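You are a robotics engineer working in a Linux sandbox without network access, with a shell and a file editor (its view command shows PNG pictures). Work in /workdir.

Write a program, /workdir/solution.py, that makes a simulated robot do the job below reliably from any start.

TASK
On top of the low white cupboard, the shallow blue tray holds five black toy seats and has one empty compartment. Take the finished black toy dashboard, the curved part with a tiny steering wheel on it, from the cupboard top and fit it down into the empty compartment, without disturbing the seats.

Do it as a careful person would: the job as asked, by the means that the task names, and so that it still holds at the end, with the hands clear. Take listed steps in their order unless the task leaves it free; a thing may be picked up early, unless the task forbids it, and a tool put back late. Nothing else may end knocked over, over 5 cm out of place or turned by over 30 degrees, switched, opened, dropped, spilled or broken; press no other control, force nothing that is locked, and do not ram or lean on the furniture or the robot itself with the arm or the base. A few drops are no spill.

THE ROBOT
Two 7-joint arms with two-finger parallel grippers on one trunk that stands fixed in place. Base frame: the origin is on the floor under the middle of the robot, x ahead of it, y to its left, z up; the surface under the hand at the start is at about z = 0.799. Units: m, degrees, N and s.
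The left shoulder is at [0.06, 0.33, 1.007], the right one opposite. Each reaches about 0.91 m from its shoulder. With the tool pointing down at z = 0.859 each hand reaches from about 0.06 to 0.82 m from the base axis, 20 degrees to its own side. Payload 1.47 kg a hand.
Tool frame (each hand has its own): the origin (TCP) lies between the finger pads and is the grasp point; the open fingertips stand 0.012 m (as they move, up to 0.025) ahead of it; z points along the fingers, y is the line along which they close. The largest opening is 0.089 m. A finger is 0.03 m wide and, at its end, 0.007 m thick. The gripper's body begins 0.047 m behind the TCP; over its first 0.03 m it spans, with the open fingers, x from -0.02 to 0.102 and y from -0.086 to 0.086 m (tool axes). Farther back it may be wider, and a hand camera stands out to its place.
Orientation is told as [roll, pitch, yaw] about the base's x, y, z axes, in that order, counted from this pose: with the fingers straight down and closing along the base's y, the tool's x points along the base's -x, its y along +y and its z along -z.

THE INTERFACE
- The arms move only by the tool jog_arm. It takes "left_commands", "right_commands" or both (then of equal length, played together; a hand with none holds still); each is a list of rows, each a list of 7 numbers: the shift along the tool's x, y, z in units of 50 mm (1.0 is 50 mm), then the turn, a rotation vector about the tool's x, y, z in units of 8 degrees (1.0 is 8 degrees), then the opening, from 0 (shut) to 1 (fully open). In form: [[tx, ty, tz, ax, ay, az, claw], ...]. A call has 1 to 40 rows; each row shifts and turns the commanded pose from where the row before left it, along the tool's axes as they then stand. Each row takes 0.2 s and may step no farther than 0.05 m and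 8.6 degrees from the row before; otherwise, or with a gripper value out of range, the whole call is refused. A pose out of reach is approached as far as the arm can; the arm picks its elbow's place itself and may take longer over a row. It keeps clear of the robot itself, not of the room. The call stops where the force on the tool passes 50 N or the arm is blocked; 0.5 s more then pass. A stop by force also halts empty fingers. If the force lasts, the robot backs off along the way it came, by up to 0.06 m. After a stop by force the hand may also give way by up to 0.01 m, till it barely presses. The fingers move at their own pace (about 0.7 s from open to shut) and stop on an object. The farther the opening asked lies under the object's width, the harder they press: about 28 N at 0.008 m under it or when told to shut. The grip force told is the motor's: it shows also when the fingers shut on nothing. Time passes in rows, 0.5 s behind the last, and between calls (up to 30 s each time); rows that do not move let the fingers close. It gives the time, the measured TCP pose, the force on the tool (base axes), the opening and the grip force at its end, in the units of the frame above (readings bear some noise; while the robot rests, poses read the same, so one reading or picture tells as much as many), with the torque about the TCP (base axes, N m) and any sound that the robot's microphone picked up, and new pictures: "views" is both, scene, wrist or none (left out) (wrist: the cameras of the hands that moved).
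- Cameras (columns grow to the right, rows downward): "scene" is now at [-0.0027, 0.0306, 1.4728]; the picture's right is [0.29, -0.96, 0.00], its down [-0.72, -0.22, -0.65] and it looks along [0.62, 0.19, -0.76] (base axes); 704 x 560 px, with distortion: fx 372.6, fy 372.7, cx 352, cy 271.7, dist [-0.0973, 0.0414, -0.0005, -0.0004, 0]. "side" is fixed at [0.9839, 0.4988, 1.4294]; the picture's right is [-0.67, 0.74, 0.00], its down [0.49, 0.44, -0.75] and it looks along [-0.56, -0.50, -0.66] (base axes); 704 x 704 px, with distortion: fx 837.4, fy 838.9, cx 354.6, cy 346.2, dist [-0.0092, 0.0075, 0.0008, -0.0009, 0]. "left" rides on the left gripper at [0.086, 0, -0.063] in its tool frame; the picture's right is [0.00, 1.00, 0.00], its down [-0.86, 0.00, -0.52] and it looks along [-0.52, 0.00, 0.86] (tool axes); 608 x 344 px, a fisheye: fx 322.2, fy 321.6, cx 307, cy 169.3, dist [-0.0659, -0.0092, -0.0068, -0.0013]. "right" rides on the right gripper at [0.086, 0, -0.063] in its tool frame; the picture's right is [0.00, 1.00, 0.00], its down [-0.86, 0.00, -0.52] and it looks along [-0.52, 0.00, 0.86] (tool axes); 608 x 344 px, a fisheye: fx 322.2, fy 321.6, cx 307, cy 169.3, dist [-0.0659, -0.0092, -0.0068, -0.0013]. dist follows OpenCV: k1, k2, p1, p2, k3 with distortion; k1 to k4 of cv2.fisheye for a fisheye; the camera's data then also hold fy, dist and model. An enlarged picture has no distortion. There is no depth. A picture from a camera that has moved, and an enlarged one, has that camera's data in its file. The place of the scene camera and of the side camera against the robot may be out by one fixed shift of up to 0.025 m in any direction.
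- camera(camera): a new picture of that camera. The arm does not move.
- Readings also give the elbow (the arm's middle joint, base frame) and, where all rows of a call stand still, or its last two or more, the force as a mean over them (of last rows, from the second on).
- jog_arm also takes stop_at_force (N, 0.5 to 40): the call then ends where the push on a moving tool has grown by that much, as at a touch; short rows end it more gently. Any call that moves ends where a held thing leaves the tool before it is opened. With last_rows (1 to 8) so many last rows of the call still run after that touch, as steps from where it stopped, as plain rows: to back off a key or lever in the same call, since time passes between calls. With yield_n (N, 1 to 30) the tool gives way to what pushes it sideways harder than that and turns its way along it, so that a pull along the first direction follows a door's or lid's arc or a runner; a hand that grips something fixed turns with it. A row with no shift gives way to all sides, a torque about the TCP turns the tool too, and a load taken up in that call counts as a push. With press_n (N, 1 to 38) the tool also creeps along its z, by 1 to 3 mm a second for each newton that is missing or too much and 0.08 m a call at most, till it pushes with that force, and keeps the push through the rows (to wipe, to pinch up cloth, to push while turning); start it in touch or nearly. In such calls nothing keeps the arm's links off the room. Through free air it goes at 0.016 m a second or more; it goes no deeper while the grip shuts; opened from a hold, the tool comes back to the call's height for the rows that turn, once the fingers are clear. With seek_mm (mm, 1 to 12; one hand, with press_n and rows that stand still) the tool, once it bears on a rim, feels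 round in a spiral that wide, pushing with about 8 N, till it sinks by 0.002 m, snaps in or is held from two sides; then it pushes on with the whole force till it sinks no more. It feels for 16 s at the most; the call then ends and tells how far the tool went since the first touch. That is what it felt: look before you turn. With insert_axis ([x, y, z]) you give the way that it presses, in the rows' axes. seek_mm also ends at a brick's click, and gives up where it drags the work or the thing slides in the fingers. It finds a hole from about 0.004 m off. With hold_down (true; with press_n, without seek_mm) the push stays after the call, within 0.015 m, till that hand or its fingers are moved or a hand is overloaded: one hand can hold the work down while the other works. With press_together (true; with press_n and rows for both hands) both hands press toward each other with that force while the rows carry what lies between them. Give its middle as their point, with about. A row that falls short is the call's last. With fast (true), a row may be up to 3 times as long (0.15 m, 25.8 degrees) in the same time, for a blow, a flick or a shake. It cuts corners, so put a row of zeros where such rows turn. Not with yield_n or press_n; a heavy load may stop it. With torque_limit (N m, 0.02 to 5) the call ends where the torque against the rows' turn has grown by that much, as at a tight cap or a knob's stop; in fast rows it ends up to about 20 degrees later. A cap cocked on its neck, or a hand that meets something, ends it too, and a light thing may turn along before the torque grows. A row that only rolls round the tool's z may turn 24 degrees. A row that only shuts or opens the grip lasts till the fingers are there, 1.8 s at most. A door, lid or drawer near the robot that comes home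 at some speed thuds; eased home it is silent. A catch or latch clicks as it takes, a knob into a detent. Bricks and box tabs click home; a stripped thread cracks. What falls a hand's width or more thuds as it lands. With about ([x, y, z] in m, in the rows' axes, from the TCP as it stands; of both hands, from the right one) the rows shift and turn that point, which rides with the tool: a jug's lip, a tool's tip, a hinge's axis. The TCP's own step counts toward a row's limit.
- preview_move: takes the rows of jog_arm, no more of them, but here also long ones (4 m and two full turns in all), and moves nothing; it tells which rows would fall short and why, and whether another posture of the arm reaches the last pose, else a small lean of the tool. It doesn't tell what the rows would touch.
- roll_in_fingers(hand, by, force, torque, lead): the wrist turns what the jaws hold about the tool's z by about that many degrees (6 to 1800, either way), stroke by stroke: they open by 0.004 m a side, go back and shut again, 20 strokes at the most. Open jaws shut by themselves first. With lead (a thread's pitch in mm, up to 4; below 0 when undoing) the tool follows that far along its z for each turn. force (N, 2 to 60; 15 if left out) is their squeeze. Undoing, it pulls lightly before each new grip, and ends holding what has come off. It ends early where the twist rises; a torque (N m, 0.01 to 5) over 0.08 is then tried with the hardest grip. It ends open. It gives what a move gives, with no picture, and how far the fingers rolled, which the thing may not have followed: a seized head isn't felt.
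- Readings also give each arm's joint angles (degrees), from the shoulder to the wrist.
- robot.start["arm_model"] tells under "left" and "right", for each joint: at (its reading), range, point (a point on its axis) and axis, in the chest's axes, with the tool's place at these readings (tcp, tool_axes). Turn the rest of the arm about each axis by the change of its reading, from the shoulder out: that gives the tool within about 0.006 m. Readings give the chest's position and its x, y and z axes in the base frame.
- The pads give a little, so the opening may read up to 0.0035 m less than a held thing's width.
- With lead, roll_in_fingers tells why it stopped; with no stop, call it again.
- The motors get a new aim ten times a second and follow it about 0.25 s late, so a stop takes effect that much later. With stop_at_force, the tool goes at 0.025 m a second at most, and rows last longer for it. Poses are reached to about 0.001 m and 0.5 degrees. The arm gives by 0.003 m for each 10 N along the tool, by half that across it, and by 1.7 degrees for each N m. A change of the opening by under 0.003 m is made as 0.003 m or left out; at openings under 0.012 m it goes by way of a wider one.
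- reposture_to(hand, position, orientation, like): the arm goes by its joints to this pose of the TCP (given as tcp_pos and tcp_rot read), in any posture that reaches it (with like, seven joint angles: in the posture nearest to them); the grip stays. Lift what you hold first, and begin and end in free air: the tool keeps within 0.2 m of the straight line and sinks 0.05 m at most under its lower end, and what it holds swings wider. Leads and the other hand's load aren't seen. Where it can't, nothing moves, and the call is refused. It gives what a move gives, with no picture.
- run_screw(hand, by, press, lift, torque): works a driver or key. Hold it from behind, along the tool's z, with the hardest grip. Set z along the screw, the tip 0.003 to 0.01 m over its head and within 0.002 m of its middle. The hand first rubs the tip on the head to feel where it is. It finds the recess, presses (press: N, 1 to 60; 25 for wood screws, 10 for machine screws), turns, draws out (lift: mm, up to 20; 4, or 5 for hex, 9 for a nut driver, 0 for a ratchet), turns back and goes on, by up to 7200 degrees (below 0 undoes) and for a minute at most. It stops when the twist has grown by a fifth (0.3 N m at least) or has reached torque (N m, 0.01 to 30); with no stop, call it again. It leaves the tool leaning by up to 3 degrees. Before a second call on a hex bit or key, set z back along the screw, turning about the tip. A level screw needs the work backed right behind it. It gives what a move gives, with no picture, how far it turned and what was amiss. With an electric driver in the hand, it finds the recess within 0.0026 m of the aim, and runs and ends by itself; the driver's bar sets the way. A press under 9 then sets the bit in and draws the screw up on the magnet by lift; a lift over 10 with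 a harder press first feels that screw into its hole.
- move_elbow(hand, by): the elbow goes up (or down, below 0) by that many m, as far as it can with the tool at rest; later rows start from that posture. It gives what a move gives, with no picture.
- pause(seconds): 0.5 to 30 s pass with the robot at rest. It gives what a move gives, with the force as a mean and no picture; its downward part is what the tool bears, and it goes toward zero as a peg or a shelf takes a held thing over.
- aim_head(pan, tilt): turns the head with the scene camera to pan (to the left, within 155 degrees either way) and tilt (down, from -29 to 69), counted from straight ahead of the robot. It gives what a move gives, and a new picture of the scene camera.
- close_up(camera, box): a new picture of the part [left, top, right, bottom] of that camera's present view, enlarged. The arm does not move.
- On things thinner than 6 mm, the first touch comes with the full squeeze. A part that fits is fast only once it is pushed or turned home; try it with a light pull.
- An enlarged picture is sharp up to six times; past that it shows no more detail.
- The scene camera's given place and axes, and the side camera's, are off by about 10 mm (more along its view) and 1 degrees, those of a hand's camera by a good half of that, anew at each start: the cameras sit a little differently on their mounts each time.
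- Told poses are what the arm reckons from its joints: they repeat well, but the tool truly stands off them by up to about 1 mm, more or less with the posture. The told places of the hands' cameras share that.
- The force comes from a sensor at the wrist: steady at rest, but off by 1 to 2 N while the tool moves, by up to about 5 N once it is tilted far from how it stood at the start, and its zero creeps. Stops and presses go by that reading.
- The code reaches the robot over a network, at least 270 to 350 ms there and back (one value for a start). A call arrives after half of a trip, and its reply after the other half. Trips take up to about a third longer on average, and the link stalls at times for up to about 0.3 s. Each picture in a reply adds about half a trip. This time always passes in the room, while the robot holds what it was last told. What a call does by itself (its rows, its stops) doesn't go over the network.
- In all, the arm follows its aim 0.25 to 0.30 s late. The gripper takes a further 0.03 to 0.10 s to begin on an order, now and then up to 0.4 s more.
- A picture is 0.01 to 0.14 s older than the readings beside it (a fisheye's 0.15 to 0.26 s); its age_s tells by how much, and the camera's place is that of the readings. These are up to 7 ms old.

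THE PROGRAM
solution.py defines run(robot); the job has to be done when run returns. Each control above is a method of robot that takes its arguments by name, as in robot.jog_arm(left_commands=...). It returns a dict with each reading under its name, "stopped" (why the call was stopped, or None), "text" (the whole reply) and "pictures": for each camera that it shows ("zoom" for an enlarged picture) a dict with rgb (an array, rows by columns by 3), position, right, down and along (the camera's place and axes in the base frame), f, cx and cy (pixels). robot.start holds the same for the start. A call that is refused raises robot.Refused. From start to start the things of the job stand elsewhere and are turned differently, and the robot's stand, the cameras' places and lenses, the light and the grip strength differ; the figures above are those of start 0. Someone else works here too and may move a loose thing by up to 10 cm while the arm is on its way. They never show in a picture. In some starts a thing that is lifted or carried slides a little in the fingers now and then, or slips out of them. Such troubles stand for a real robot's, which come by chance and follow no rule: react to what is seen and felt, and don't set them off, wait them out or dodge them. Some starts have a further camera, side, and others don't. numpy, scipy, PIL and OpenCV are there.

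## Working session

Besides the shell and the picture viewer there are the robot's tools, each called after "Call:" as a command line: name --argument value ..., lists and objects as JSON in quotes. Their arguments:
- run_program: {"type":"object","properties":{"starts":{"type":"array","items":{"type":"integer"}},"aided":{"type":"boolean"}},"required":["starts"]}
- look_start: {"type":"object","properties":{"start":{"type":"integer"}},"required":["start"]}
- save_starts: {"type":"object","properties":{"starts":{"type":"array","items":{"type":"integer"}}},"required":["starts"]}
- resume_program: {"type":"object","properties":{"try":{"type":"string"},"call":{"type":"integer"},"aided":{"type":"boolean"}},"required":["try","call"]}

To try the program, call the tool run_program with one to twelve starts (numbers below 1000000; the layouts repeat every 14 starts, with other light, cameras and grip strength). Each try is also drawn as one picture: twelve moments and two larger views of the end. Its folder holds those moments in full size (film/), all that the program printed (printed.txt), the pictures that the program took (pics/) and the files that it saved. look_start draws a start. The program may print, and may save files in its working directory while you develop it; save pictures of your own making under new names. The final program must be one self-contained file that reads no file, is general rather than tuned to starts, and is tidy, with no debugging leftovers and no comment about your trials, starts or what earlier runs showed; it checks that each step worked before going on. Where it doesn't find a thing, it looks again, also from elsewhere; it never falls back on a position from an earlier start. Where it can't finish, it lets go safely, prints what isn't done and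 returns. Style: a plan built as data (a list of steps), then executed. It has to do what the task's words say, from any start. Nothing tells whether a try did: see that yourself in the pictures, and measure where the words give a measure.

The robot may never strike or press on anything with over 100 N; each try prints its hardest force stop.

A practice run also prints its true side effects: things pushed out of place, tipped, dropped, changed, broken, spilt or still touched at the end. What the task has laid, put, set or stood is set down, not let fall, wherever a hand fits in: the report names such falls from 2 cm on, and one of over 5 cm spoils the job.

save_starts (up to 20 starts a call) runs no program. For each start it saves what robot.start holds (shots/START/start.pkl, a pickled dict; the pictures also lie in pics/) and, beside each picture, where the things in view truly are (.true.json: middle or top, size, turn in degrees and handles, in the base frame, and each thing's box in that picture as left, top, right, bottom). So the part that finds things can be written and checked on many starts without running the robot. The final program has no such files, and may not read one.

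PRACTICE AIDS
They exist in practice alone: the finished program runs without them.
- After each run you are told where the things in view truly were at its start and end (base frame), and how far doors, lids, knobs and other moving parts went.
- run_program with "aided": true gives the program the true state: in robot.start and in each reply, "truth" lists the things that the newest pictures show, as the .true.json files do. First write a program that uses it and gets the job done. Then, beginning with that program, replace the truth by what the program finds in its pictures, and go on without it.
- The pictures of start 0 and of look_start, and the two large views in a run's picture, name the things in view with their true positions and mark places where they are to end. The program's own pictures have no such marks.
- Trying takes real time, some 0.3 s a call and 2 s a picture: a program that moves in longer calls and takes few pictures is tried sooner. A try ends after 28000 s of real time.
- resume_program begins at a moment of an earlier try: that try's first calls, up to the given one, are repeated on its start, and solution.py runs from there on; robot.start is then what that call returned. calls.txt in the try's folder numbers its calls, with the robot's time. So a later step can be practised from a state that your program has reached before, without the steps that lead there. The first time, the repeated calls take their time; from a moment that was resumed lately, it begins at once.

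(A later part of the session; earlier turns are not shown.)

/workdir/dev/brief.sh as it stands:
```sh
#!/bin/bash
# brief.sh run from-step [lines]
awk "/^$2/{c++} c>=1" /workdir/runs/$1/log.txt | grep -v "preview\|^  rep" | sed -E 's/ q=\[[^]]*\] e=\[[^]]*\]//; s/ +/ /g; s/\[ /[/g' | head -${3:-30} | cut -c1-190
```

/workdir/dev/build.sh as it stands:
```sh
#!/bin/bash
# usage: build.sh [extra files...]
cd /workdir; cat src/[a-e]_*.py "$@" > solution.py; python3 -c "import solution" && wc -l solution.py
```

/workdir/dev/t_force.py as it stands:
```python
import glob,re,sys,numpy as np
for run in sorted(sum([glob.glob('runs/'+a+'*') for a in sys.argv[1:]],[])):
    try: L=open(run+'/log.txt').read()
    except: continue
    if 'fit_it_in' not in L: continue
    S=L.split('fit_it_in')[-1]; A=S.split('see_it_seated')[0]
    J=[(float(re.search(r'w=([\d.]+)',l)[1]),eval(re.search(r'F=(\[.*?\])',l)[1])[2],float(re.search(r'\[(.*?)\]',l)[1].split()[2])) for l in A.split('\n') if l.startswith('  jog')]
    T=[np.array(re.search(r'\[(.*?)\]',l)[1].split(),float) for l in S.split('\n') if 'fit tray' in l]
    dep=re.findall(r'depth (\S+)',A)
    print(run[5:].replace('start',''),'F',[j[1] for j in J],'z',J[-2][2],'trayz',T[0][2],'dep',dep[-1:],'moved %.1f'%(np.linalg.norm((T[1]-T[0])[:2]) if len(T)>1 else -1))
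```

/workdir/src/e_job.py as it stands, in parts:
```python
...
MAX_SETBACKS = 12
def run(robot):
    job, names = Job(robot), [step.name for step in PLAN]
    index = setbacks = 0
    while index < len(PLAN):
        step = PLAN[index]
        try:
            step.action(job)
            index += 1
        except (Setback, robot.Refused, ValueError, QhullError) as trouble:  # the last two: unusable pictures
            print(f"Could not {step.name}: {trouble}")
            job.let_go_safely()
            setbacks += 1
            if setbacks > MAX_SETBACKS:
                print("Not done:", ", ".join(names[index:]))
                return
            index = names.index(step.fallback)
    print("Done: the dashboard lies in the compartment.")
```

```bash
cd /workdir; python3 dev/t_force.py 036; dev/brief.sh 036_start66 carry_it 26 | cut -c1-160; for r in runs/036*; do echo -n "${r:9} "; awk '/^take_it/{c=1} /^fit_it_in/{c=0} c' $r/log.txt | grep "fit part" | tail -2 | sed -E 's/.*(s=[0-9.]+).* d=/\1 /; s/ +/ /g; s/None//' | tr '\n' ' '; echo; done
```

```text
036_113 F [0.5, 0.4, 0.5, 0.3, 0.4] z 843.3 trayz 800.9 dep ['3.4'] moved 0.1
036_140 F [-1.4, -1.4, -1.5, -1.5, -1.4] z 843.9 trayz 801.1 dep ['-0.9'] moved 0.1
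036_141 F [1.4, 1.4, 1.7, 1.6, 1.3] z 840.5 trayz 798.2 dep ['2.1'] moved 0.1
036_142 F [-0.3, -0.4, -0.3, -0.2, -0.6] z 844.2 trayz 800.1 dep ['0.8'] moved 0.2
036_143 F [-0.1, -0.1, 0.3, 0.3, 0.1] z 844.7 trayz 800.5 dep ['1.0'] moved 0.2
036_144 F [-0.5, -0.4, -0.6, -0.5, -0.5, -0.5] z 843.2 trayz 799.9 dep ['1.4'] moved 0.2
036_145 F [-0.2, -0.3, -0.4, -0.3, -0.3] z 844.1 trayz 800.3 dep ['2.4'] moved 0.1
036_146 F [0.0, 0.0, 0.2, 0.2, 0.0] z 843.5 trayz 799.8 dep ['2.0'] moved 0.1
036_44 F [-0.3, -0.2, -0.1, -0.2, -0.6] z 843.8 trayz 799.5 dep ['-0.3'] moved 0.1
036_57 F [2.2, 2.3, 2.1, 2.2, 2.3] z 841.5 trayz 799.2 dep ['2.7'] moved 0.4
036_59 F [-0.2, -0.1, 0.0, -0.1, -0.4] z 843.2 trayz 799.9 dep ['1.8'] moved 0.3
036_66 F [0.2, 0.2, 0.1, 0.3, 0.3, 0.2] z 841.8 trayz 799.2 dep ['3.1'] moved 0.3
carry_it
 jog t=68.0 n=13 [756.9 13.1 855.9] w=55.1 g=16.9 F=[-0.4, 0.7, 0.0] 
 fit part s=0.92 [762.7 14.4 826.8] [0.2 -0. -103.9] d=[0. -0. -0.1] [-0. 0.2 -0. ] None
measure_the_tray
 fit tray s=0.99 [850.3 59. 798.9] [-0. 0. 90.] d=[-0.1 0.4 -0.9] [-0. 0. -0.] 
fit_it_in
 jog t=71.2 n=5 [820.1 -3.4 855.2] w=55.1 g=17.0 F=[-0.5, 0.8, 0.2] 
 jog t=72.6 n=2 [820.4 -2.7 848.1] w=55.1 g=16.7 F=[-0.4, 0.9, 0.2] 
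 pause [-0.5, 0.9, 0.3] [820.3 -2.9 848.4]
 fit tray s=0.94 [850.2 59.3 799.2] [-0. 0. 89.9] d=[0.3 0.1 0.3] [0. 0. -0.1] 
 fit faint s=0.65 [826. -1.1 819.2] [1.6 -0.6 -103.9] d=[0. 0. -0.1] [1.9 -0.7 0.1] None
 off placing [4.9 -0.2 -3.6] [0. -0.3 0.1] in cell [0.3 -0.3] depth -3.7
 jog t=77.1 n=5 [819.8 -3.6 842.7] w=55.1 g=17.8 F=[-0.4, 0.8, 0.1] 
 pause [-0.4, 0.8, 0.2] [819.8 -3.5 842.8]
 fit tray s=0.93 [850.4 59.1 799.2] [-0. 0. 90.] d=[-0.1 -0.2 -0.1] [0. 0. 0.] 
 fit faint s=0.62 [825.6 -2. 813.9] [1.8 0. -103.6] d=[-0.1 0.1 -0.1] [2. -0.1 0.5] None
 off placing [0.5 0.8 -0.5] [0. -0.3 0.1] in cell [-0.6 0.2] depth 1.4
 jog t=81.1 n=2 [819.7 -2.5 841.8] w=55.1 g=17.0 F=[-0.4, 0.6, 0.3] 
 pause [-0.3, 0.6, 0.3] [819.7 -2.5 841.8]
 fit tray s=0.94 [850.2 59.3 799. ] [-0. 0. 90.] d=[0.2 0.1 -0.1] [0. 0. -0.] 
 fit faint s=0.64 [825.7 -0.9 812.6] [2.1 1.3 -104. ] d=[-0.2 0. -0.2] [1.8 1.6 0.1] None
 off placing [-0.5 -0.2 0. ] [-0.2 0.4 -0.2] in cell [0.2 0.1] depth 3.1
 jog t=85.6 n=3 [819.8 -2.5 841.8] w=61.6 g=0.0 F=[-0.4, 0.7, 0.3] 
 jog t=87.3 n=4 [820.3 -2.8 881.7] w=61.6 g=0.0 F=[-0.4, 0.9, 0.2] 
see_it_seated
 jog t=89.0 n=4 [820.1 -3.1 969.9] w=61.6 g=0.0 F=[-0.5, 0.6, 0.4] 
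start113 s=0.95 [ 0.3 -0.5 -0.1] [-0.9 0.3 0.2]  s=0.96 [-0.1 -0. -0.1] [-0.1 0.4 -0. ]  
start140 s=0.91 [ 0.6 -0.1 1.2] [-1.6 0.3 -0.6]  s=0.93 [-0. 0. 0.6] [ 0. 0.5 -0.1]  
start141 s=0.90 [-0. -0.4 0.8] [-1.6 0.1 0. ]  s=0.90 [-0. 0.1 0.4] [-0.1 0. -0.1]  
start142 s=0.93 [0.1 0.1 0.4] [-1.8 0.5 0.1]  s=0.93 [-0. -0. 0.1] [-0.4 0.3 -0.1]  
start143 s=0.87 [ 0.7 -0.1 0.2] [-0. 0.5 -0.1]  s=0.90 [-0. -0. 0.1] [0. 0.2 0. ]  
start144 s=0.90 [-0.3 -0. 0.1] [-0.3 0. 0.1]  s=0.94 [-0. -0.1 0.1] [-0.1 0. 0. ]  
start145 s=0.89 [ 0.3 -0.1 0.2] [-1. 0.2 0.2]  s=0.90 [0. 0. 0.] [-0.1 0.2 -0. ]  
start146 s=0.95 [-0. 0. -0.1] [-0.3 -0.1 0.1]  s=0.89 [ 0. 0. -0.] [ 0. -0. -0.]  
start44 s=0.91 [-0.1 0.2 1. ] [-1.8 0.4 0.6]  s=0.94 [-0.2 0. 0.5] [-0.1 0.3 -0.1]  
start57 s=0.89 [ 0.2 -0.3 0.3] [-1. 0.4 0.1]  s=0.90 [ 0. -0. 0.1] [-0.2 0.2 -0. ]  
start59 s=0.87 [-0.4 -0.2 0.5] [0. 0.2 0.1]  s=0.94 [-0. 0. 0.2] [-0.1 0.1 -0. ]  
start66 s=0.97 [-0.2 -0. -0.1] [-0.8 0.2 -0. ]  s=0.92 [ 0. -0. -0.1] [-0. 0.2 -0. ]  
```

```bash
cd /workdir; python3 - <<'E'
p='src/e_job.py'; s=open(p).read()
old='''            setbacks += 1
            if setbacks > MAX_SETBACKS:
                print("Not done:", ", ".join(names[index:]))
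                return
            index = names.index(step.fallback)
'''
new='''            setbacks, fallback = setbacks + 1, names.index(step.fallback)
            if setbacks > MAX_SETBACKS:
                print("Not done:", ", ".join(names[min(index, fallback):]))
                return
            index = fallback
'''
assert old in s
open(p,'w').write(s.replace(old,new))
E
mkdir -p keep/v7; cp src/*.py keep/v7/; dev/build.sh; grep -n "open(\|pickle\|truth\|log(\|print(\|import " solution.py; grep -n -i "trial\|start [0-9]\|earlier run\|debug\|todo" solution.py; tail -45 solution.py; md5sum solution.py
```

```text
1186 solution.py
10:import collections
11:import contextlib
12:import functools
13:import itertools
15:import cv2
16:import numpy as np
17:from scipy.ndimage import (binary_closing, binary_dilation, binary_erosion, binary_fill_holes, binary_opening,
19:from scipy.spatial import ConvexHull, QhullError
20:from scipy.spatial.transform import Rotation
175:def footprint(part):
520:        guess = shift(*spot[:2, 3] - footprint(guess)[0], cell[2, 3] - lowest(guess)) @ guess
530:    evidence = np.nan_to_num(darkness(balanced(view.top_down(points)))) * room.is_open(points)
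595:    def is_open(self, points):
797:        middle, half_size = footprint(part)
860:        spot = footprint(part)[0] + np.array([-along[1], along[0]]) * offset * MM
1047:            corners, way_in = moved(self.part, DASHBOARD_CORNERS), cell[:2, 3] - footprint(self.part)[0]
1179:            print(f"Could not {step.name}: {trouble}")
1183:                print("Not done:", ", ".join(names[min(index, fallback):]))
1186:    print("Done: the dashboard lies in the compartment.")
                    hand.jog([shift(z=-max(gap, 0)) @ hand.pose], touch=5)
            self.part, self.held = hand.pose @ self.held, None
            with contextlib.suppress(Setback, self.robot.Refused):
                hand.set_opening(self.lie.width + RELEASE_GAIN)
        with contextlib.suppress(Setback, self.robot.Refused):
            hand.rise_to(NOMINAL_TOP + CLEAR_HEIGHT)


# The fallback names the step to go on from after a setback.
Step = collections.namedtuple("Step", "name action fallback")

PLAN = [
    Step("clear the view", Job.clear_the_view, fallback="clear the view"),
    Step("spot the tray", Job.spot_the_tray, fallback="clear the view"),
    Step("survey the cupboard top", Job.survey, fallback="clear the view"),
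    Step("spot the dashboard", Job.spot_the_dashboard, fallback="see it seated"),
    Step("measure the dashboard", Job.measure_the_dashboard, fallback="survey the cupboard top"),
    Step("reach for it", Job.reach_for_it, fallback="survey the cupboard top"),
    Step("take it", Job.take_it, fallback="measure the dashboard"),
    Step("carry it to the tray", Job.carry_it, fallback="measure the dashboard"),
    Step("measure the tray", Job.measure_the_tray, fallback="survey the cupboard top"),
    Step("fit it into the compartment", Job.fit_it_in, fallback="see it seated"),
    Step("see it seated", Job.see_it_seated, fallback="measure the dashboard"),
    Step("withdraw the hand", Job.withdraw, fallback="withdraw the hand"),
]
MAX_SETBACKS = 12


def run(robot):
    job, names = Job(robot), [step.name for step in PLAN]
    index = setbacks = 0
    while index < len(PLAN):
        step = PLAN[index]
        try:
            step.action(job)
            index += 1
        except (Setback, robot.Refused, ValueError, QhullError) as trouble:  # the last two: unusable pictures
            print(f"Could not {step.name}: {trouble}")
            job.let_go_safely()
            setbacks, fallback = setbacks + 1, names.index(step.fallback)
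            if setbacks > MAX_SETBACKS:
                print("Not done:", ", ".join(names[min(index, fallback):]))
                return
            index = fallback
    print("Done: the dashboard lies in the compartment.")
206b0cbdece592c864cec5e5e6e9ca1b  solution.py
```

Call:
run_program --starts '[2001,2002,2003,2004,2005,2006,2007,2008,2009,2010,2011,2012]'

```text
start 2001: the program ran to its end; ended at 123 s after 56 calls; force stops 0; side effects: none; picture: runs/037_start2001/film.png
truly, at the start (base frame, m): finished toy dashboard middle [0.569, -0.008, 0.804], turned -40.0 degrees; front right cell of the blue packing tray top [0.739, -0.052, 0.802], turned -90.0 degrees; yellow weighing dish middle [0.65, 0.27, 0.81], turned -86.0 degrees; parts bin middle [0.74, -0.2, 0.862], turned -93.0 degrees; toy rear seat middle [0.74, 0.076, 0.809], turned -90.0 degrees; toy rear seat middle [0.74, 0.014, 0.809], turned -90.0 degrees; blue packing tray middle [0.76, 0.01, 0.808], turned -90.0 degrees; toy rear seat middle [0.781, 0.076, 0.809], turned -90.0 degrees; toy rear seat middle [0.781, 0.014, 0.809], turned -90.0 degrees; toy rear seat middle [0.781, -0.048, 0.809], turned -90.0 degrees
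truly, at the end (base frame, m): finished toy dashboard middle [0.741, -0.056, 0.806], turned -106.0 degrees; front right cell of the blue packing tray top [0.739, -0.052, 0.802], turned -90.0 degrees; toy rear seat middle [0.74, 0.014, 0.809], turned -90.0 degrees; toy rear seat middle [0.74, 0.076, 0.809], turned -90.0 degrees; blue packing tray middle [0.76, 0.01, 0.808], turned -90.0 degrees; toy rear seat middle [0.781, 0.014, 0.809], turned -90.0 degrees; toy rear seat middle [0.781, 0.076, 0.809], turned -90.0 degrees; toy rear seat middle [0.781, -0.048, 0.809], turned -90.0 degrees; yellow weighing dish middle [0.65, 0.27, 0.81], turned -86.0 degrees; parts bin middle [0.74, -0.2, 0.862], turned -93.0 degrees
truly, parts that move: right supply cupboard door turns from 0 (shut) to 108 (open) degrees: 0 at the start, 0 to 0 on the way, 0 at the end
Done: the dashboard lies in the compartment.

start 2002: the program ran to its end; ended at 123 s after 56 calls; force stops 0; side effects: none; picture: runs/037_start2002/film.png
truly, at the start (base frame, m): finished toy dashboard middle [0.665, 0.235, 0.804], turned 151.0 degrees; front right cell of the blue packing tray top [0.74, -0.002, 0.802], turned -90.0 degrees; yellow weighing dish middle [0.651, 0.32, 0.81], turned -86.0 degrees; parts bin middle [0.69, -0.2, 0.862], turned -93.0 degrees; tape dispenser middle [0.79, 0.32, 0.836], turned -80.0 degrees; toy rear seat middle [0.741, 0.126, 0.809], turned -90.0 degrees; lot card middle [0.51, 0.66, 0.761], turned -94.0 degrees
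truly, at the end (base frame, m): finished toy dashboard middle [0.74, -0.003, 0.806], turned 91.0 degrees; front right cell of the blue packing tray top [0.74, -0.002, 0.802], turned -90.0 degrees; toy rear seat middle [0.741, 0.064, 0.809], turned -90.0 degrees; toy rear seat middle [0.741, 0.126, 0.809], turned -90.0 degrees; blue packing tray middle [0.761, 0.06, 0.808], turned -90.0 degrees; toy rear seat middle [0.782, 0.064, 0.809], turned -90.0 degrees; toy rear seat middle [0.782, 0.126, 0.809], turned -90.0 degrees; toy rear seat middle [0.782, 0.002, 0.809], turned -90.0 degrees; yellow weighing dish middle [0.651, 0.32, 0.81], turned -86.0 degrees; parts bin middle [0.69, -0.2, 0.862], turned -93.0 degrees; tape dispenser middle [0.79, 0.32, 0.836], turned -80.0 degrees
truly, parts that move: left supply cupboard door turns from 0 (shut) to 108 (open) degrees: 0 at the start, 0 to 0 on the way, 0 at the end
Done: the dashboard lies in the compartment.

start 2003: the program ran to its end; ended at 181 s after 73 calls; force stops 0; side effects: none; picture: runs/037_start2003/film.png
truly, at the start (base frame, m): finished toy dashboard middle [0.59, -0.034, 0.804], turned 4.0 degrees; front right cell of the blue packing tray top [0.739, -0.067, 0.802], turned -90.0 degrees; yellow weighing dish middle [0.65, 0.255, 0.81], turned -86.0 degrees; parts bin middle [0.74, -0.2, 0.862], turned -93.0 degrees; toy rear seat middle [0.74, 0.061, 0.809], turned -90.0 degrees; toy rear seat middle [0.74, -0.001, 0.809], turned -90.0 degrees
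truly, at the end (base frame, m): finished toy dashboard middle [0.738, -0.065, 0.806], turned 65.0 degrees; front right cell of the blue packing tray top [0.739, -0.067, 0.802], turned -90.0 degrees; toy rear seat middle [0.74, 0.061, 0.809], turned -90.0 degrees; toy rear seat middle [0.74, -0.001, 0.809], turned -90.0 degrees; blue packing tray middle [0.76, -0.005, 0.808], turned -90.0 degrees; toy rear seat middle [0.781, 0.061, 0.809], turned -90.0 degrees; toy rear seat middle [0.781, -0.001, 0.809], turned -90.0 degrees; toy rear seat middle [0.781, -0.063, 0.809], turned -90.0 degrees; yellow weighing dish middle [0.65, 0.255, 0.81], turned -86.0 degrees; parts bin middle [0.74, -0.2, 0.862], turned -93.0 degrees
truly, parts that move: right supply cupboard door turns from 0 (shut) to 108 (open) degrees: 0 at the start, 0 to 0 on the way, 0 at the end
Done: the dashboard lies in the compartment.

start 2004: the program ran to its end; ended at 116 s after 56 calls; force stops 0; side effects: none; picture: runs/037_start2004/film.png
truly, at the start (base frame, m): finished toy dashboard middle [0.533, 0.043, 0.804], turned -55.0 degrees; front right cell of the blue packing tray top [0.689, -0.037, 0.802], turned -90.0 degrees; parts bin middle [0.69, -0.2, 0.862], turned -93.0 degrees; yellow weighing dish middle [0.6, 0.285, 0.81], turned -86.0 degrees; toy rear seat middle [0.69, 0.029, 0.809], turned -90.0 degrees; toy rear seat middle [0.731, -0.033, 0.809], turned -90.0 degrees; blue packing tray middle [0.71, 0.025, 0.808], turned -90.0 degrees
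truly, at the end (base frame, m): finished toy dashboard middle [0.689, -0.04, 0.806], turned -105.0 degrees; front right cell of the blue packing tray top [0.689, -0.037, 0.802], turned -90.0 degrees; toy rear seat middle [0.69, 0.029, 0.809], turned -90.0 degrees; toy rear seat middle [0.69, 0.091, 0.809], turned -90.0 degrees; blue packing tray middle [0.71, 0.025, 0.808], turned -90.0 degrees; toy rear seat middle [0.731, 0.029, 0.809], turned -90.0 degrees; toy rear seat middle [0.731, 0.091, 0.809], turned -90.0 degrees; toy rear seat middle [0.731, -0.033, 0.809], turned -90.0 degrees; yellow weighing dish middle [0.6, 0.285, 0.81], turned -86.0 degrees; parts bin middle [0.69, -0.2, 0.862], turned -93.0 degrees
truly, parts that move: right supply cupboard door turns from 0 (shut) to 108 (open) degrees: 0 at the start, 0 to 0 on the way, 0 at the end; left supply cupboard door turns from 0 (shut) to 108 (open) degrees: 0 at the start, 0 to 0 on the way, 0 at the end
Done: the dashboard lies in the compartment.

start 2005: the program ran to its end; ended at 121 s after 56 calls; force stops 0; side effects: none; picture: runs/037_start2005/film.png
truly, at the start (base frame, m): finished toy dashboard middle [0.574, 0.229, 0.804], turned 111.0 degrees; front right cell of the blue packing tray top [0.739, -0.01, 0.802], turned -90.0 degrees; yellow weighing dish middle [0.65, 0.312, 0.81], turned -86.0 degrees; toy rear seat middle [0.74, 0.118, 0.809], turned -90.0 degrees
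truly, at the end (base frame, m): finished toy dashboard middle [0.739, -0.01, 0.806], turned 89.0 degrees; front right cell of the blue packing tray top [0.739, -0.01, 0.802], turned -90.0 degrees; toy rear seat middle [0.74, 0.056, 0.809], turned -90.0 degrees; toy rear seat middle [0.74, 0.118, 0.809], turned -90.0 degrees; blue packing tray middle [0.76, 0.052, 0.808], turned -90.0 degrees; toy rear seat middle [0.781, 0.056, 0.809], turned -90.0 degrees; toy rear seat middle [0.781, 0.118, 0.809], turned -90.0 degrees; toy rear seat middle [0.781, -0.006, 0.809], turned -90.0 degrees; yellow weighing dish middle [0.65, 0.312, 0.81], turned -86.0 degrees; tape dispenser middle [0.84, 0.27, 0.836], turned -80.0 degrees; parts bin middle [0.74, -0.25, 0.862], turned -93.0 degrees
truly, parts that move: left supply cupboard door turns from 0 (shut) to 108 (open) degrees: 0 at the start, 0 to 0 on the way, 0 at the end
Done: the dashboard lies in the compartment.

start 2006: the program ran to its end; ended at 120 s after 56 calls; force stops 0; side effects: none; picture: runs/037_start2006/film.png
truly, at the start (base frame, m): finished toy dashboard middle [0.584, 0.19, 0.804], turned 52.0 degrees; front right cell of the blue packing tray top [0.689, 0.064, 0.802], turned -90.0 degrees; yellow weighing dish middle [0.6, 0.386, 0.81], turned -86.0 degrees; toy rear seat middle [0.69, 0.192, 0.809], turned -90.0 degrees; toy rear seat middle [0.69, 0.13, 0.809], turned -90.0 degrees; parts bin middle [0.69, -0.2, 0.862], turned -93.0 degrees; toy rear seat middle [0.731, 0.192, 0.809], turned -90.0 degrees; blue packing tray middle [0.71, 0.126, 0.808], turned -90.0 degrees; toy rear seat middle [0.731, 0.13, 0.809], turned -90.0 degrees
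truly, at the end (base frame, m): finished toy dashboard middle [0.689, 0.063, 0.806], turned 90.0 degrees; front right cell of the blue packing tray top [0.689, 0.064, 0.802], turned -90.0 degrees; toy rear seat middle [0.69, 0.13, 0.809], turned -90.0 degrees; toy rear seat middle [0.69, 0.192, 0.809], turned -90.0 degrees; blue packing tray middle [0.71, 0.126, 0.808], turned -90.0 degrees; toy rear seat middle [0.731, 0.13, 0.809], turned -90.0 degrees; toy rear seat middle [0.731, 0.192, 0.809], turned -90.0 degrees; toy rear seat middle [0.731, 0.068, 0.809], turned -90.0 degrees; yellow weighing dish middle [0.6, 0.386, 0.81], turned -86.0 degrees; tape dispenser middle [0.79, 0.32, 0.836], turned -80.0 degrees; parts bin middle [0.69, -0.2, 0.862], turned -93.0 degrees
truly, parts that move: left supply cupboard door turns from 0 (shut) to 108 (open) degrees: 0 at the start, 0 to 0 on the way, 0 at the end
Done: the dashboard lies in the compartment.

start 2007: the program ran to its end; ended at 119 s after 56 calls; force stops 0; side effects: none; picture: runs/037_start2007/film.png
truly, at the start (base frame, m): finished toy dashboard middle [0.54, 0.052, 0.804], turned -167.0 degrees; front right cell of the blue packing tray top [0.689, -0.042, 0.802], turned -90.0 degrees; yellow weighing dish middle [0.6, 0.28, 0.81], turned -86.0 degrees; parts bin middle [0.69, -0.2, 0.862], turned -93.0 degrees; toy rear seat middle [0.69, 0.086, 0.809], turned -90.0 degrees
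truly, at the end (base frame, m): finished toy dashboard middle [0.69, -0.045, 0.806], turned -106.0 degrees; front right cell of the blue packing tray top [0.689, -0.042, 0.802], turned -90.0 degrees; toy rear seat middle [0.69, 0.024, 0.809], turned -90.0 degrees; toy rear seat middle [0.69, 0.086, 0.809], turned -90.0 degrees; blue packing tray middle [0.71, 0.02, 0.808], turned -90.0 degrees; toy rear seat middle [0.731, 0.024, 0.809], turned -90.0 degrees; toy rear seat middle [0.731, 0.086, 0.809], turned -90.0 degrees; toy rear seat middle [0.731, -0.038, 0.809], turned -90.0 degrees; yellow weighing dish middle [0.6, 0.28, 0.81], turned -86.0 degrees; parts bin middle [0.69, -0.2, 0.862], turned -93.0 degrees
truly, parts that move: left supply cupboard door turns from 0 (shut) to 108 (open) degrees: 0 at the start, 0 to 0 on the way, 0 at the end; right supply cupboard door turns from 0 (shut) to 108 (open) degrees: 0 at the start, 0 to 0 on the way, 0 at the end
Done: the dashboard lies in the compartment.

start 2008: the program ran to its end; ended at 124 s after 56 calls; force stops 0; side effects: none; picture: runs/037_start2008/film.png
truly, at the start (base frame, m): finished toy dashboard middle [0.606, 0.187, 0.804], turned 129.0 degrees; front right cell of the blue packing tray top [0.757, -0.002, 0.802], turned -90.0 degrees; parts bin middle [0.69, -0.2, 0.862], turned -93.0 degrees; yellow weighing dish middle [0.668, 0.32, 0.81], turned -86.0 degrees; toy rear seat middle [0.758, 0.064, 0.809], turned -90.0 degrees; toy rear seat middle [0.799, 0.002, 0.809], turned -90.0 degrees
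truly, at the end (base frame, m): finished toy dashboard middle [0.757, -0.003, 0.806], turned 90.0 degrees; front right cell of the blue packing tray top [0.757, -0.002, 0.802], turned -90.0 degrees; toy rear seat middle [0.758, 0.064, 0.809], turned -90.0 degrees; toy rear seat middle [0.758, 0.126, 0.809], turned -90.0 degrees; blue packing tray middle [0.778, 0.06, 0.808], turned -90.0 degrees; toy rear seat middle [0.799, 0.064, 0.809], turned -90.0 degrees; toy rear seat middle [0.799, 0.126, 0.809], turned -90.0 degrees; toy rear seat middle [0.799, 0.002, 0.809], turned -90.0 degrees; yellow weighing dish middle [0.668, 0.32, 0.81], turned -86.0 degrees; parts bin middle [0.69, -0.2, 0.862], turned -93.0 degrees; tape dispenser middle [0.79, 0.32, 0.836], turned -80.0 degrees
truly, parts that move: left supply cupboard door turns from 0 (shut) to 108 (open) degrees: 0 at the start, 0 to 0 on the way, 0 at the end
Done: the dashboard lies in the compartment.

start 2009: the program ran to its end; ended at 117 s after 56 calls; force stops 0; side effects: none; picture: runs/037_start2009/film.png
truly, at the start (base frame, m): finished toy dashboard middle [0.68, 0.228, 0.804], turned 50.0 degrees; front right cell of the blue packing tray top [0.731, -0.002, 0.802], turned -90.0 degrees; yellow weighing dish middle [0.642, 0.32, 0.81], turned -86.0 degrees; parts bin middle [0.69, -0.2, 0.862], turned -93.0 degrees
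truly, at the end (base frame, m): finished toy dashboard middle [0.731, -0.002, 0.806], turned 90.0 degrees; front right cell of the blue packing tray top [0.731, -0.002, 0.802], turned -90.0 degrees; toy rear seat middle [0.732, 0.064, 0.809], turned -90.0 degrees; toy rear seat middle [0.732, 0.126, 0.809], turned -90.0 degrees; blue packing tray middle [0.752, 0.06, 0.808], turned -90.0 degrees; toy rear seat middle [0.773, 0.064, 0.809], turned -90.0 degrees; toy rear seat middle [0.773, 0.126, 0.809], turned -90.0 degrees; toy rear seat middle [0.773, 0.002, 0.809], turned -90.0 degrees; yellow weighing dish middle [0.642, 0.32, 0.81], turned -86.0 degrees; parts bin middle [0.69, -0.2, 0.862], turned -93.0 degrees; tape dispenser middle [0.79, 0.32, 0.836], turned -80.0 degrees
truly, parts that move: left supply cupboard door turns from 0 (shut) to 108 (open) degrees: 0 at the start, 0 to 0 on the way, 0 at the end
Done: the dashboard lies in the compartment.

start 2010: the program ran to its end; ended at 120 s after 56 calls; force stops 0; side effects: none; picture: runs/037_start2010/film.png
truly, at the start (base frame, m): finished toy dashboard middle [0.732, 0.072, 0.804], turned -110.0 degrees; front right cell of the blue packing tray top [0.789, 0.013, 0.802], turned -90.0 degrees; yellow weighing dish middle [0.7, 0.335, 0.81], turned -86.0 degrees; parts bin middle [0.79, -0.25, 0.862], turned -93.0 degrees
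truly, at the end (base frame, m): finished toy dashboard middle [0.791, 0.012, 0.806], turned -90.0 degrees; front right cell of the blue packing tray top [0.789, 0.013, 0.802], turned -90.0 degrees; toy rear seat middle [0.79, 0.079, 0.809], turned -90.0 degrees; toy rear seat middle [0.79, 0.141, 0.809], turned -90.0 degrees; blue packing tray middle [0.81, 0.075, 0.808], turned -90.0 degrees; toy rear seat middle [0.831, 0.079, 0.809], turned -90.0 degrees; toy rear seat middle [0.831, 0.141, 0.809], turned -90.0 degrees; toy rear seat middle [0.831, 0.017, 0.809], turned -90.0 degrees; yellow weighing dish middle [0.7, 0.335, 0.81], turned -86.0 degrees; tape dispenser middle [0.89, 0.27, 0.836], turned -80.0 degrees
truly, parts that move: left supply cupboard door turns from 0 (shut) to 108 (open) degrees: 0 at the start, 0 to 0 on the way, 0 at the end
Done: the dashboard lies in the compartment.

start 2011: the program ran to its end; ended at 122 s after 57 calls; force stops 0; side effects: none; picture: runs/037_start2011/film.png
truly, at the start (base frame, m): finished toy dashboard middle [0.619, 0.207, 0.804], turned 82.0 degrees; front right cell of the blue packing tray top [0.781, -0.002, 0.802], turned -90.0 degrees; yellow weighing dish middle [0.692, 0.32, 0.81], turned -86.0 degrees; parts bin middle [0.69, -0.2, 0.862], turned -93.0 degrees
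truly, at the end (base frame, m): finished toy dashboard middle [0.779, -0.001, 0.806], turned 90.0 degrees; front right cell of the blue packing tray top [0.781, -0.002, 0.802], turned -90.0 degrees; toy rear seat middle [0.782, 0.064, 0.809], turned -90.0 degrees; toy rear seat middle [0.782, 0.126, 0.809], turned -90.0 degrees; blue packing tray middle [0.802, 0.06, 0.808], turned -90.0 degrees; toy rear seat middle [0.823, 0.064, 0.809], turned -90.0 degrees; toy rear seat middle [0.823, 0.126, 0.809], turned -90.0 degrees; toy rear seat middle [0.823, 0.002, 0.809], turned -90.0 degrees; yellow weighing dish middle [0.692, 0.32, 0.81], turned -86.0 degrees; parts bin middle [0.69, -0.2, 0.862], turned -93.0 degrees; tape dispenser middle [0.79, 0.32, 0.836], turned -80.0 degrees
truly, parts that move: left supply cupboard door turns from 0 (shut) to 108 (open) degrees: 0 at the start, 0 to 0 on the way, 0 at the end
Done: the dashboard lies in the compartment.

start 2012: the program ran to its end; ended at 121 s after 56 calls; force stops 0; side effects: none; picture: runs/037_start2012/film.png
truly, at the start (base frame, m): finished toy dashboard middle [0.58, 0.162, 0.804], turned -64.0 degrees; front right cell of the blue packing tray top [0.829, -0.002, 0.802], turned -90.0 degrees; parts bin middle [0.74, -0.2, 0.862], turned -93.0 degrees; yellow weighing dish middle [0.74, 0.32, 0.81], turned -86.0 degrees
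truly, at the end (base frame, m): finished toy dashboard middle [0.829, -0.005, 0.806], turned -104.0 degrees; front right cell of the blue packing tray top [0.829, -0.002, 0.802], turned -90.0 degrees; toy rear seat middle [0.83, 0.126, 0.809], turned -90.0 degrees; toy rear seat middle [0.83, 0.064, 0.809], turned -90.0 degrees; blue packing tray middle [0.85, 0.06, 0.808], turned -90.0 degrees; toy rear seat middle [0.871, 0.126, 0.809], turned -90.0 degrees; toy rear seat middle [0.871, 0.064, 0.809], turned -90.0 degrees; yellow weighing dish middle [0.74, 0.32, 0.81], turned -86.0 degrees; toy rear seat middle [0.871, 0.002, 0.809], turned -90.0 degrees; parts bin middle [0.74, -0.2, 0.862], turned -93.0 degrees; tape dispenser middle [0.84, 0.32, 0.836], turned -80.0 degrees
truly, parts that move: left supply cupboard door turns from 0 (shut) to 108 (open) degrees: 0 at the start, 0 to 0 on the way, 0 at the end
Done: the dashboard lies in the compartment.
```

```bash
cd /workdir; sed -n '36,75p' runs/037_start2003/calls.txt | cut -c1-110 | tr '\n' ';' | cut -c1-2200; echo; ls runs/037_start2003/pics | grep png | tr '\n' ' '
```

```text
36 69.8 s jog_arm;37 71.1 s jog_arm;38 72.5 s pause;39 72.9 s camera;40 73.7 s close_up;41 76.1 s jog_arm;42 77.4 s pause;43 77.8 s camera;44 78.4 s close_up;45 80.6 s jog_arm;46 82.4 s jog_arm;47 84.2 s jog_arm;48 85.9 s jog_arm;49 87.6 s jog_arm;50 88.0 s camera;51 88.7 s close_up;52 91.0 s jog_arm;53 91.4 s camera;54 92.0 s close_up;55 124.3 s jog_arm;56 125.7 s jog_arm;57 127.4 s jog_arm;58 130.2 s reposture_to;59 130.7 s preview_move;60 132.9 s jog_arm;61 134.8 s jog_arm;62 139.6 s jog_arm;63 141.1 s jog_arm;64 142.8 s jog_arm;65 145.0 s jog_arm;66 147.0 s jog_arm;67 147.4 s camera;68 148.0 s close_up;69 150.9 s jog_arm;70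 151.3 s camera;71 151.8 s close_up;72 179.1 s jog_arm;73 180.8 s jog_arm;

000_left.png 000_right.png 000_scene.png 000_side.png 005_scene.png 009_left.png 011_left.png 014_left.png 016_left.png 019_left.png 022_left.png 023_zoom.png 032_zoom.png 035_zoom.png 037_zoom.png 041_zoom.png 044_zoom.png 045_left.png 050_left.png 051_zoom.png 054_left.png 056_zoom.png 063_left.png 064_zoom.png 067_left.png 068_zoom.png 084_left.png 085_zoom.png 088_left.png 089_zoom.png 
```

```bash
cd /workdir; python3 - <<'E'
from PIL import Image
N=['044_zoom','051_zoom','056_zoom','064_zoom','068_zoom','054_left','085_zoom','089_zoom']
S=Image.new('RGB',(1600,800))
for i,n in enumerate(N):
    im=Image.open(f'runs/037_start2003/pics/{n}.png').convert('RGB'); im.thumbnail((400,400)); 
    if n.endswith('zoom'): im=im.point(lambda v:int(255*(v/255)**0.6))
    S.paste(im,(400*(i%4),400*(i//4)))
S.save('viz/a.png')
E
```

```text
(no output)
```

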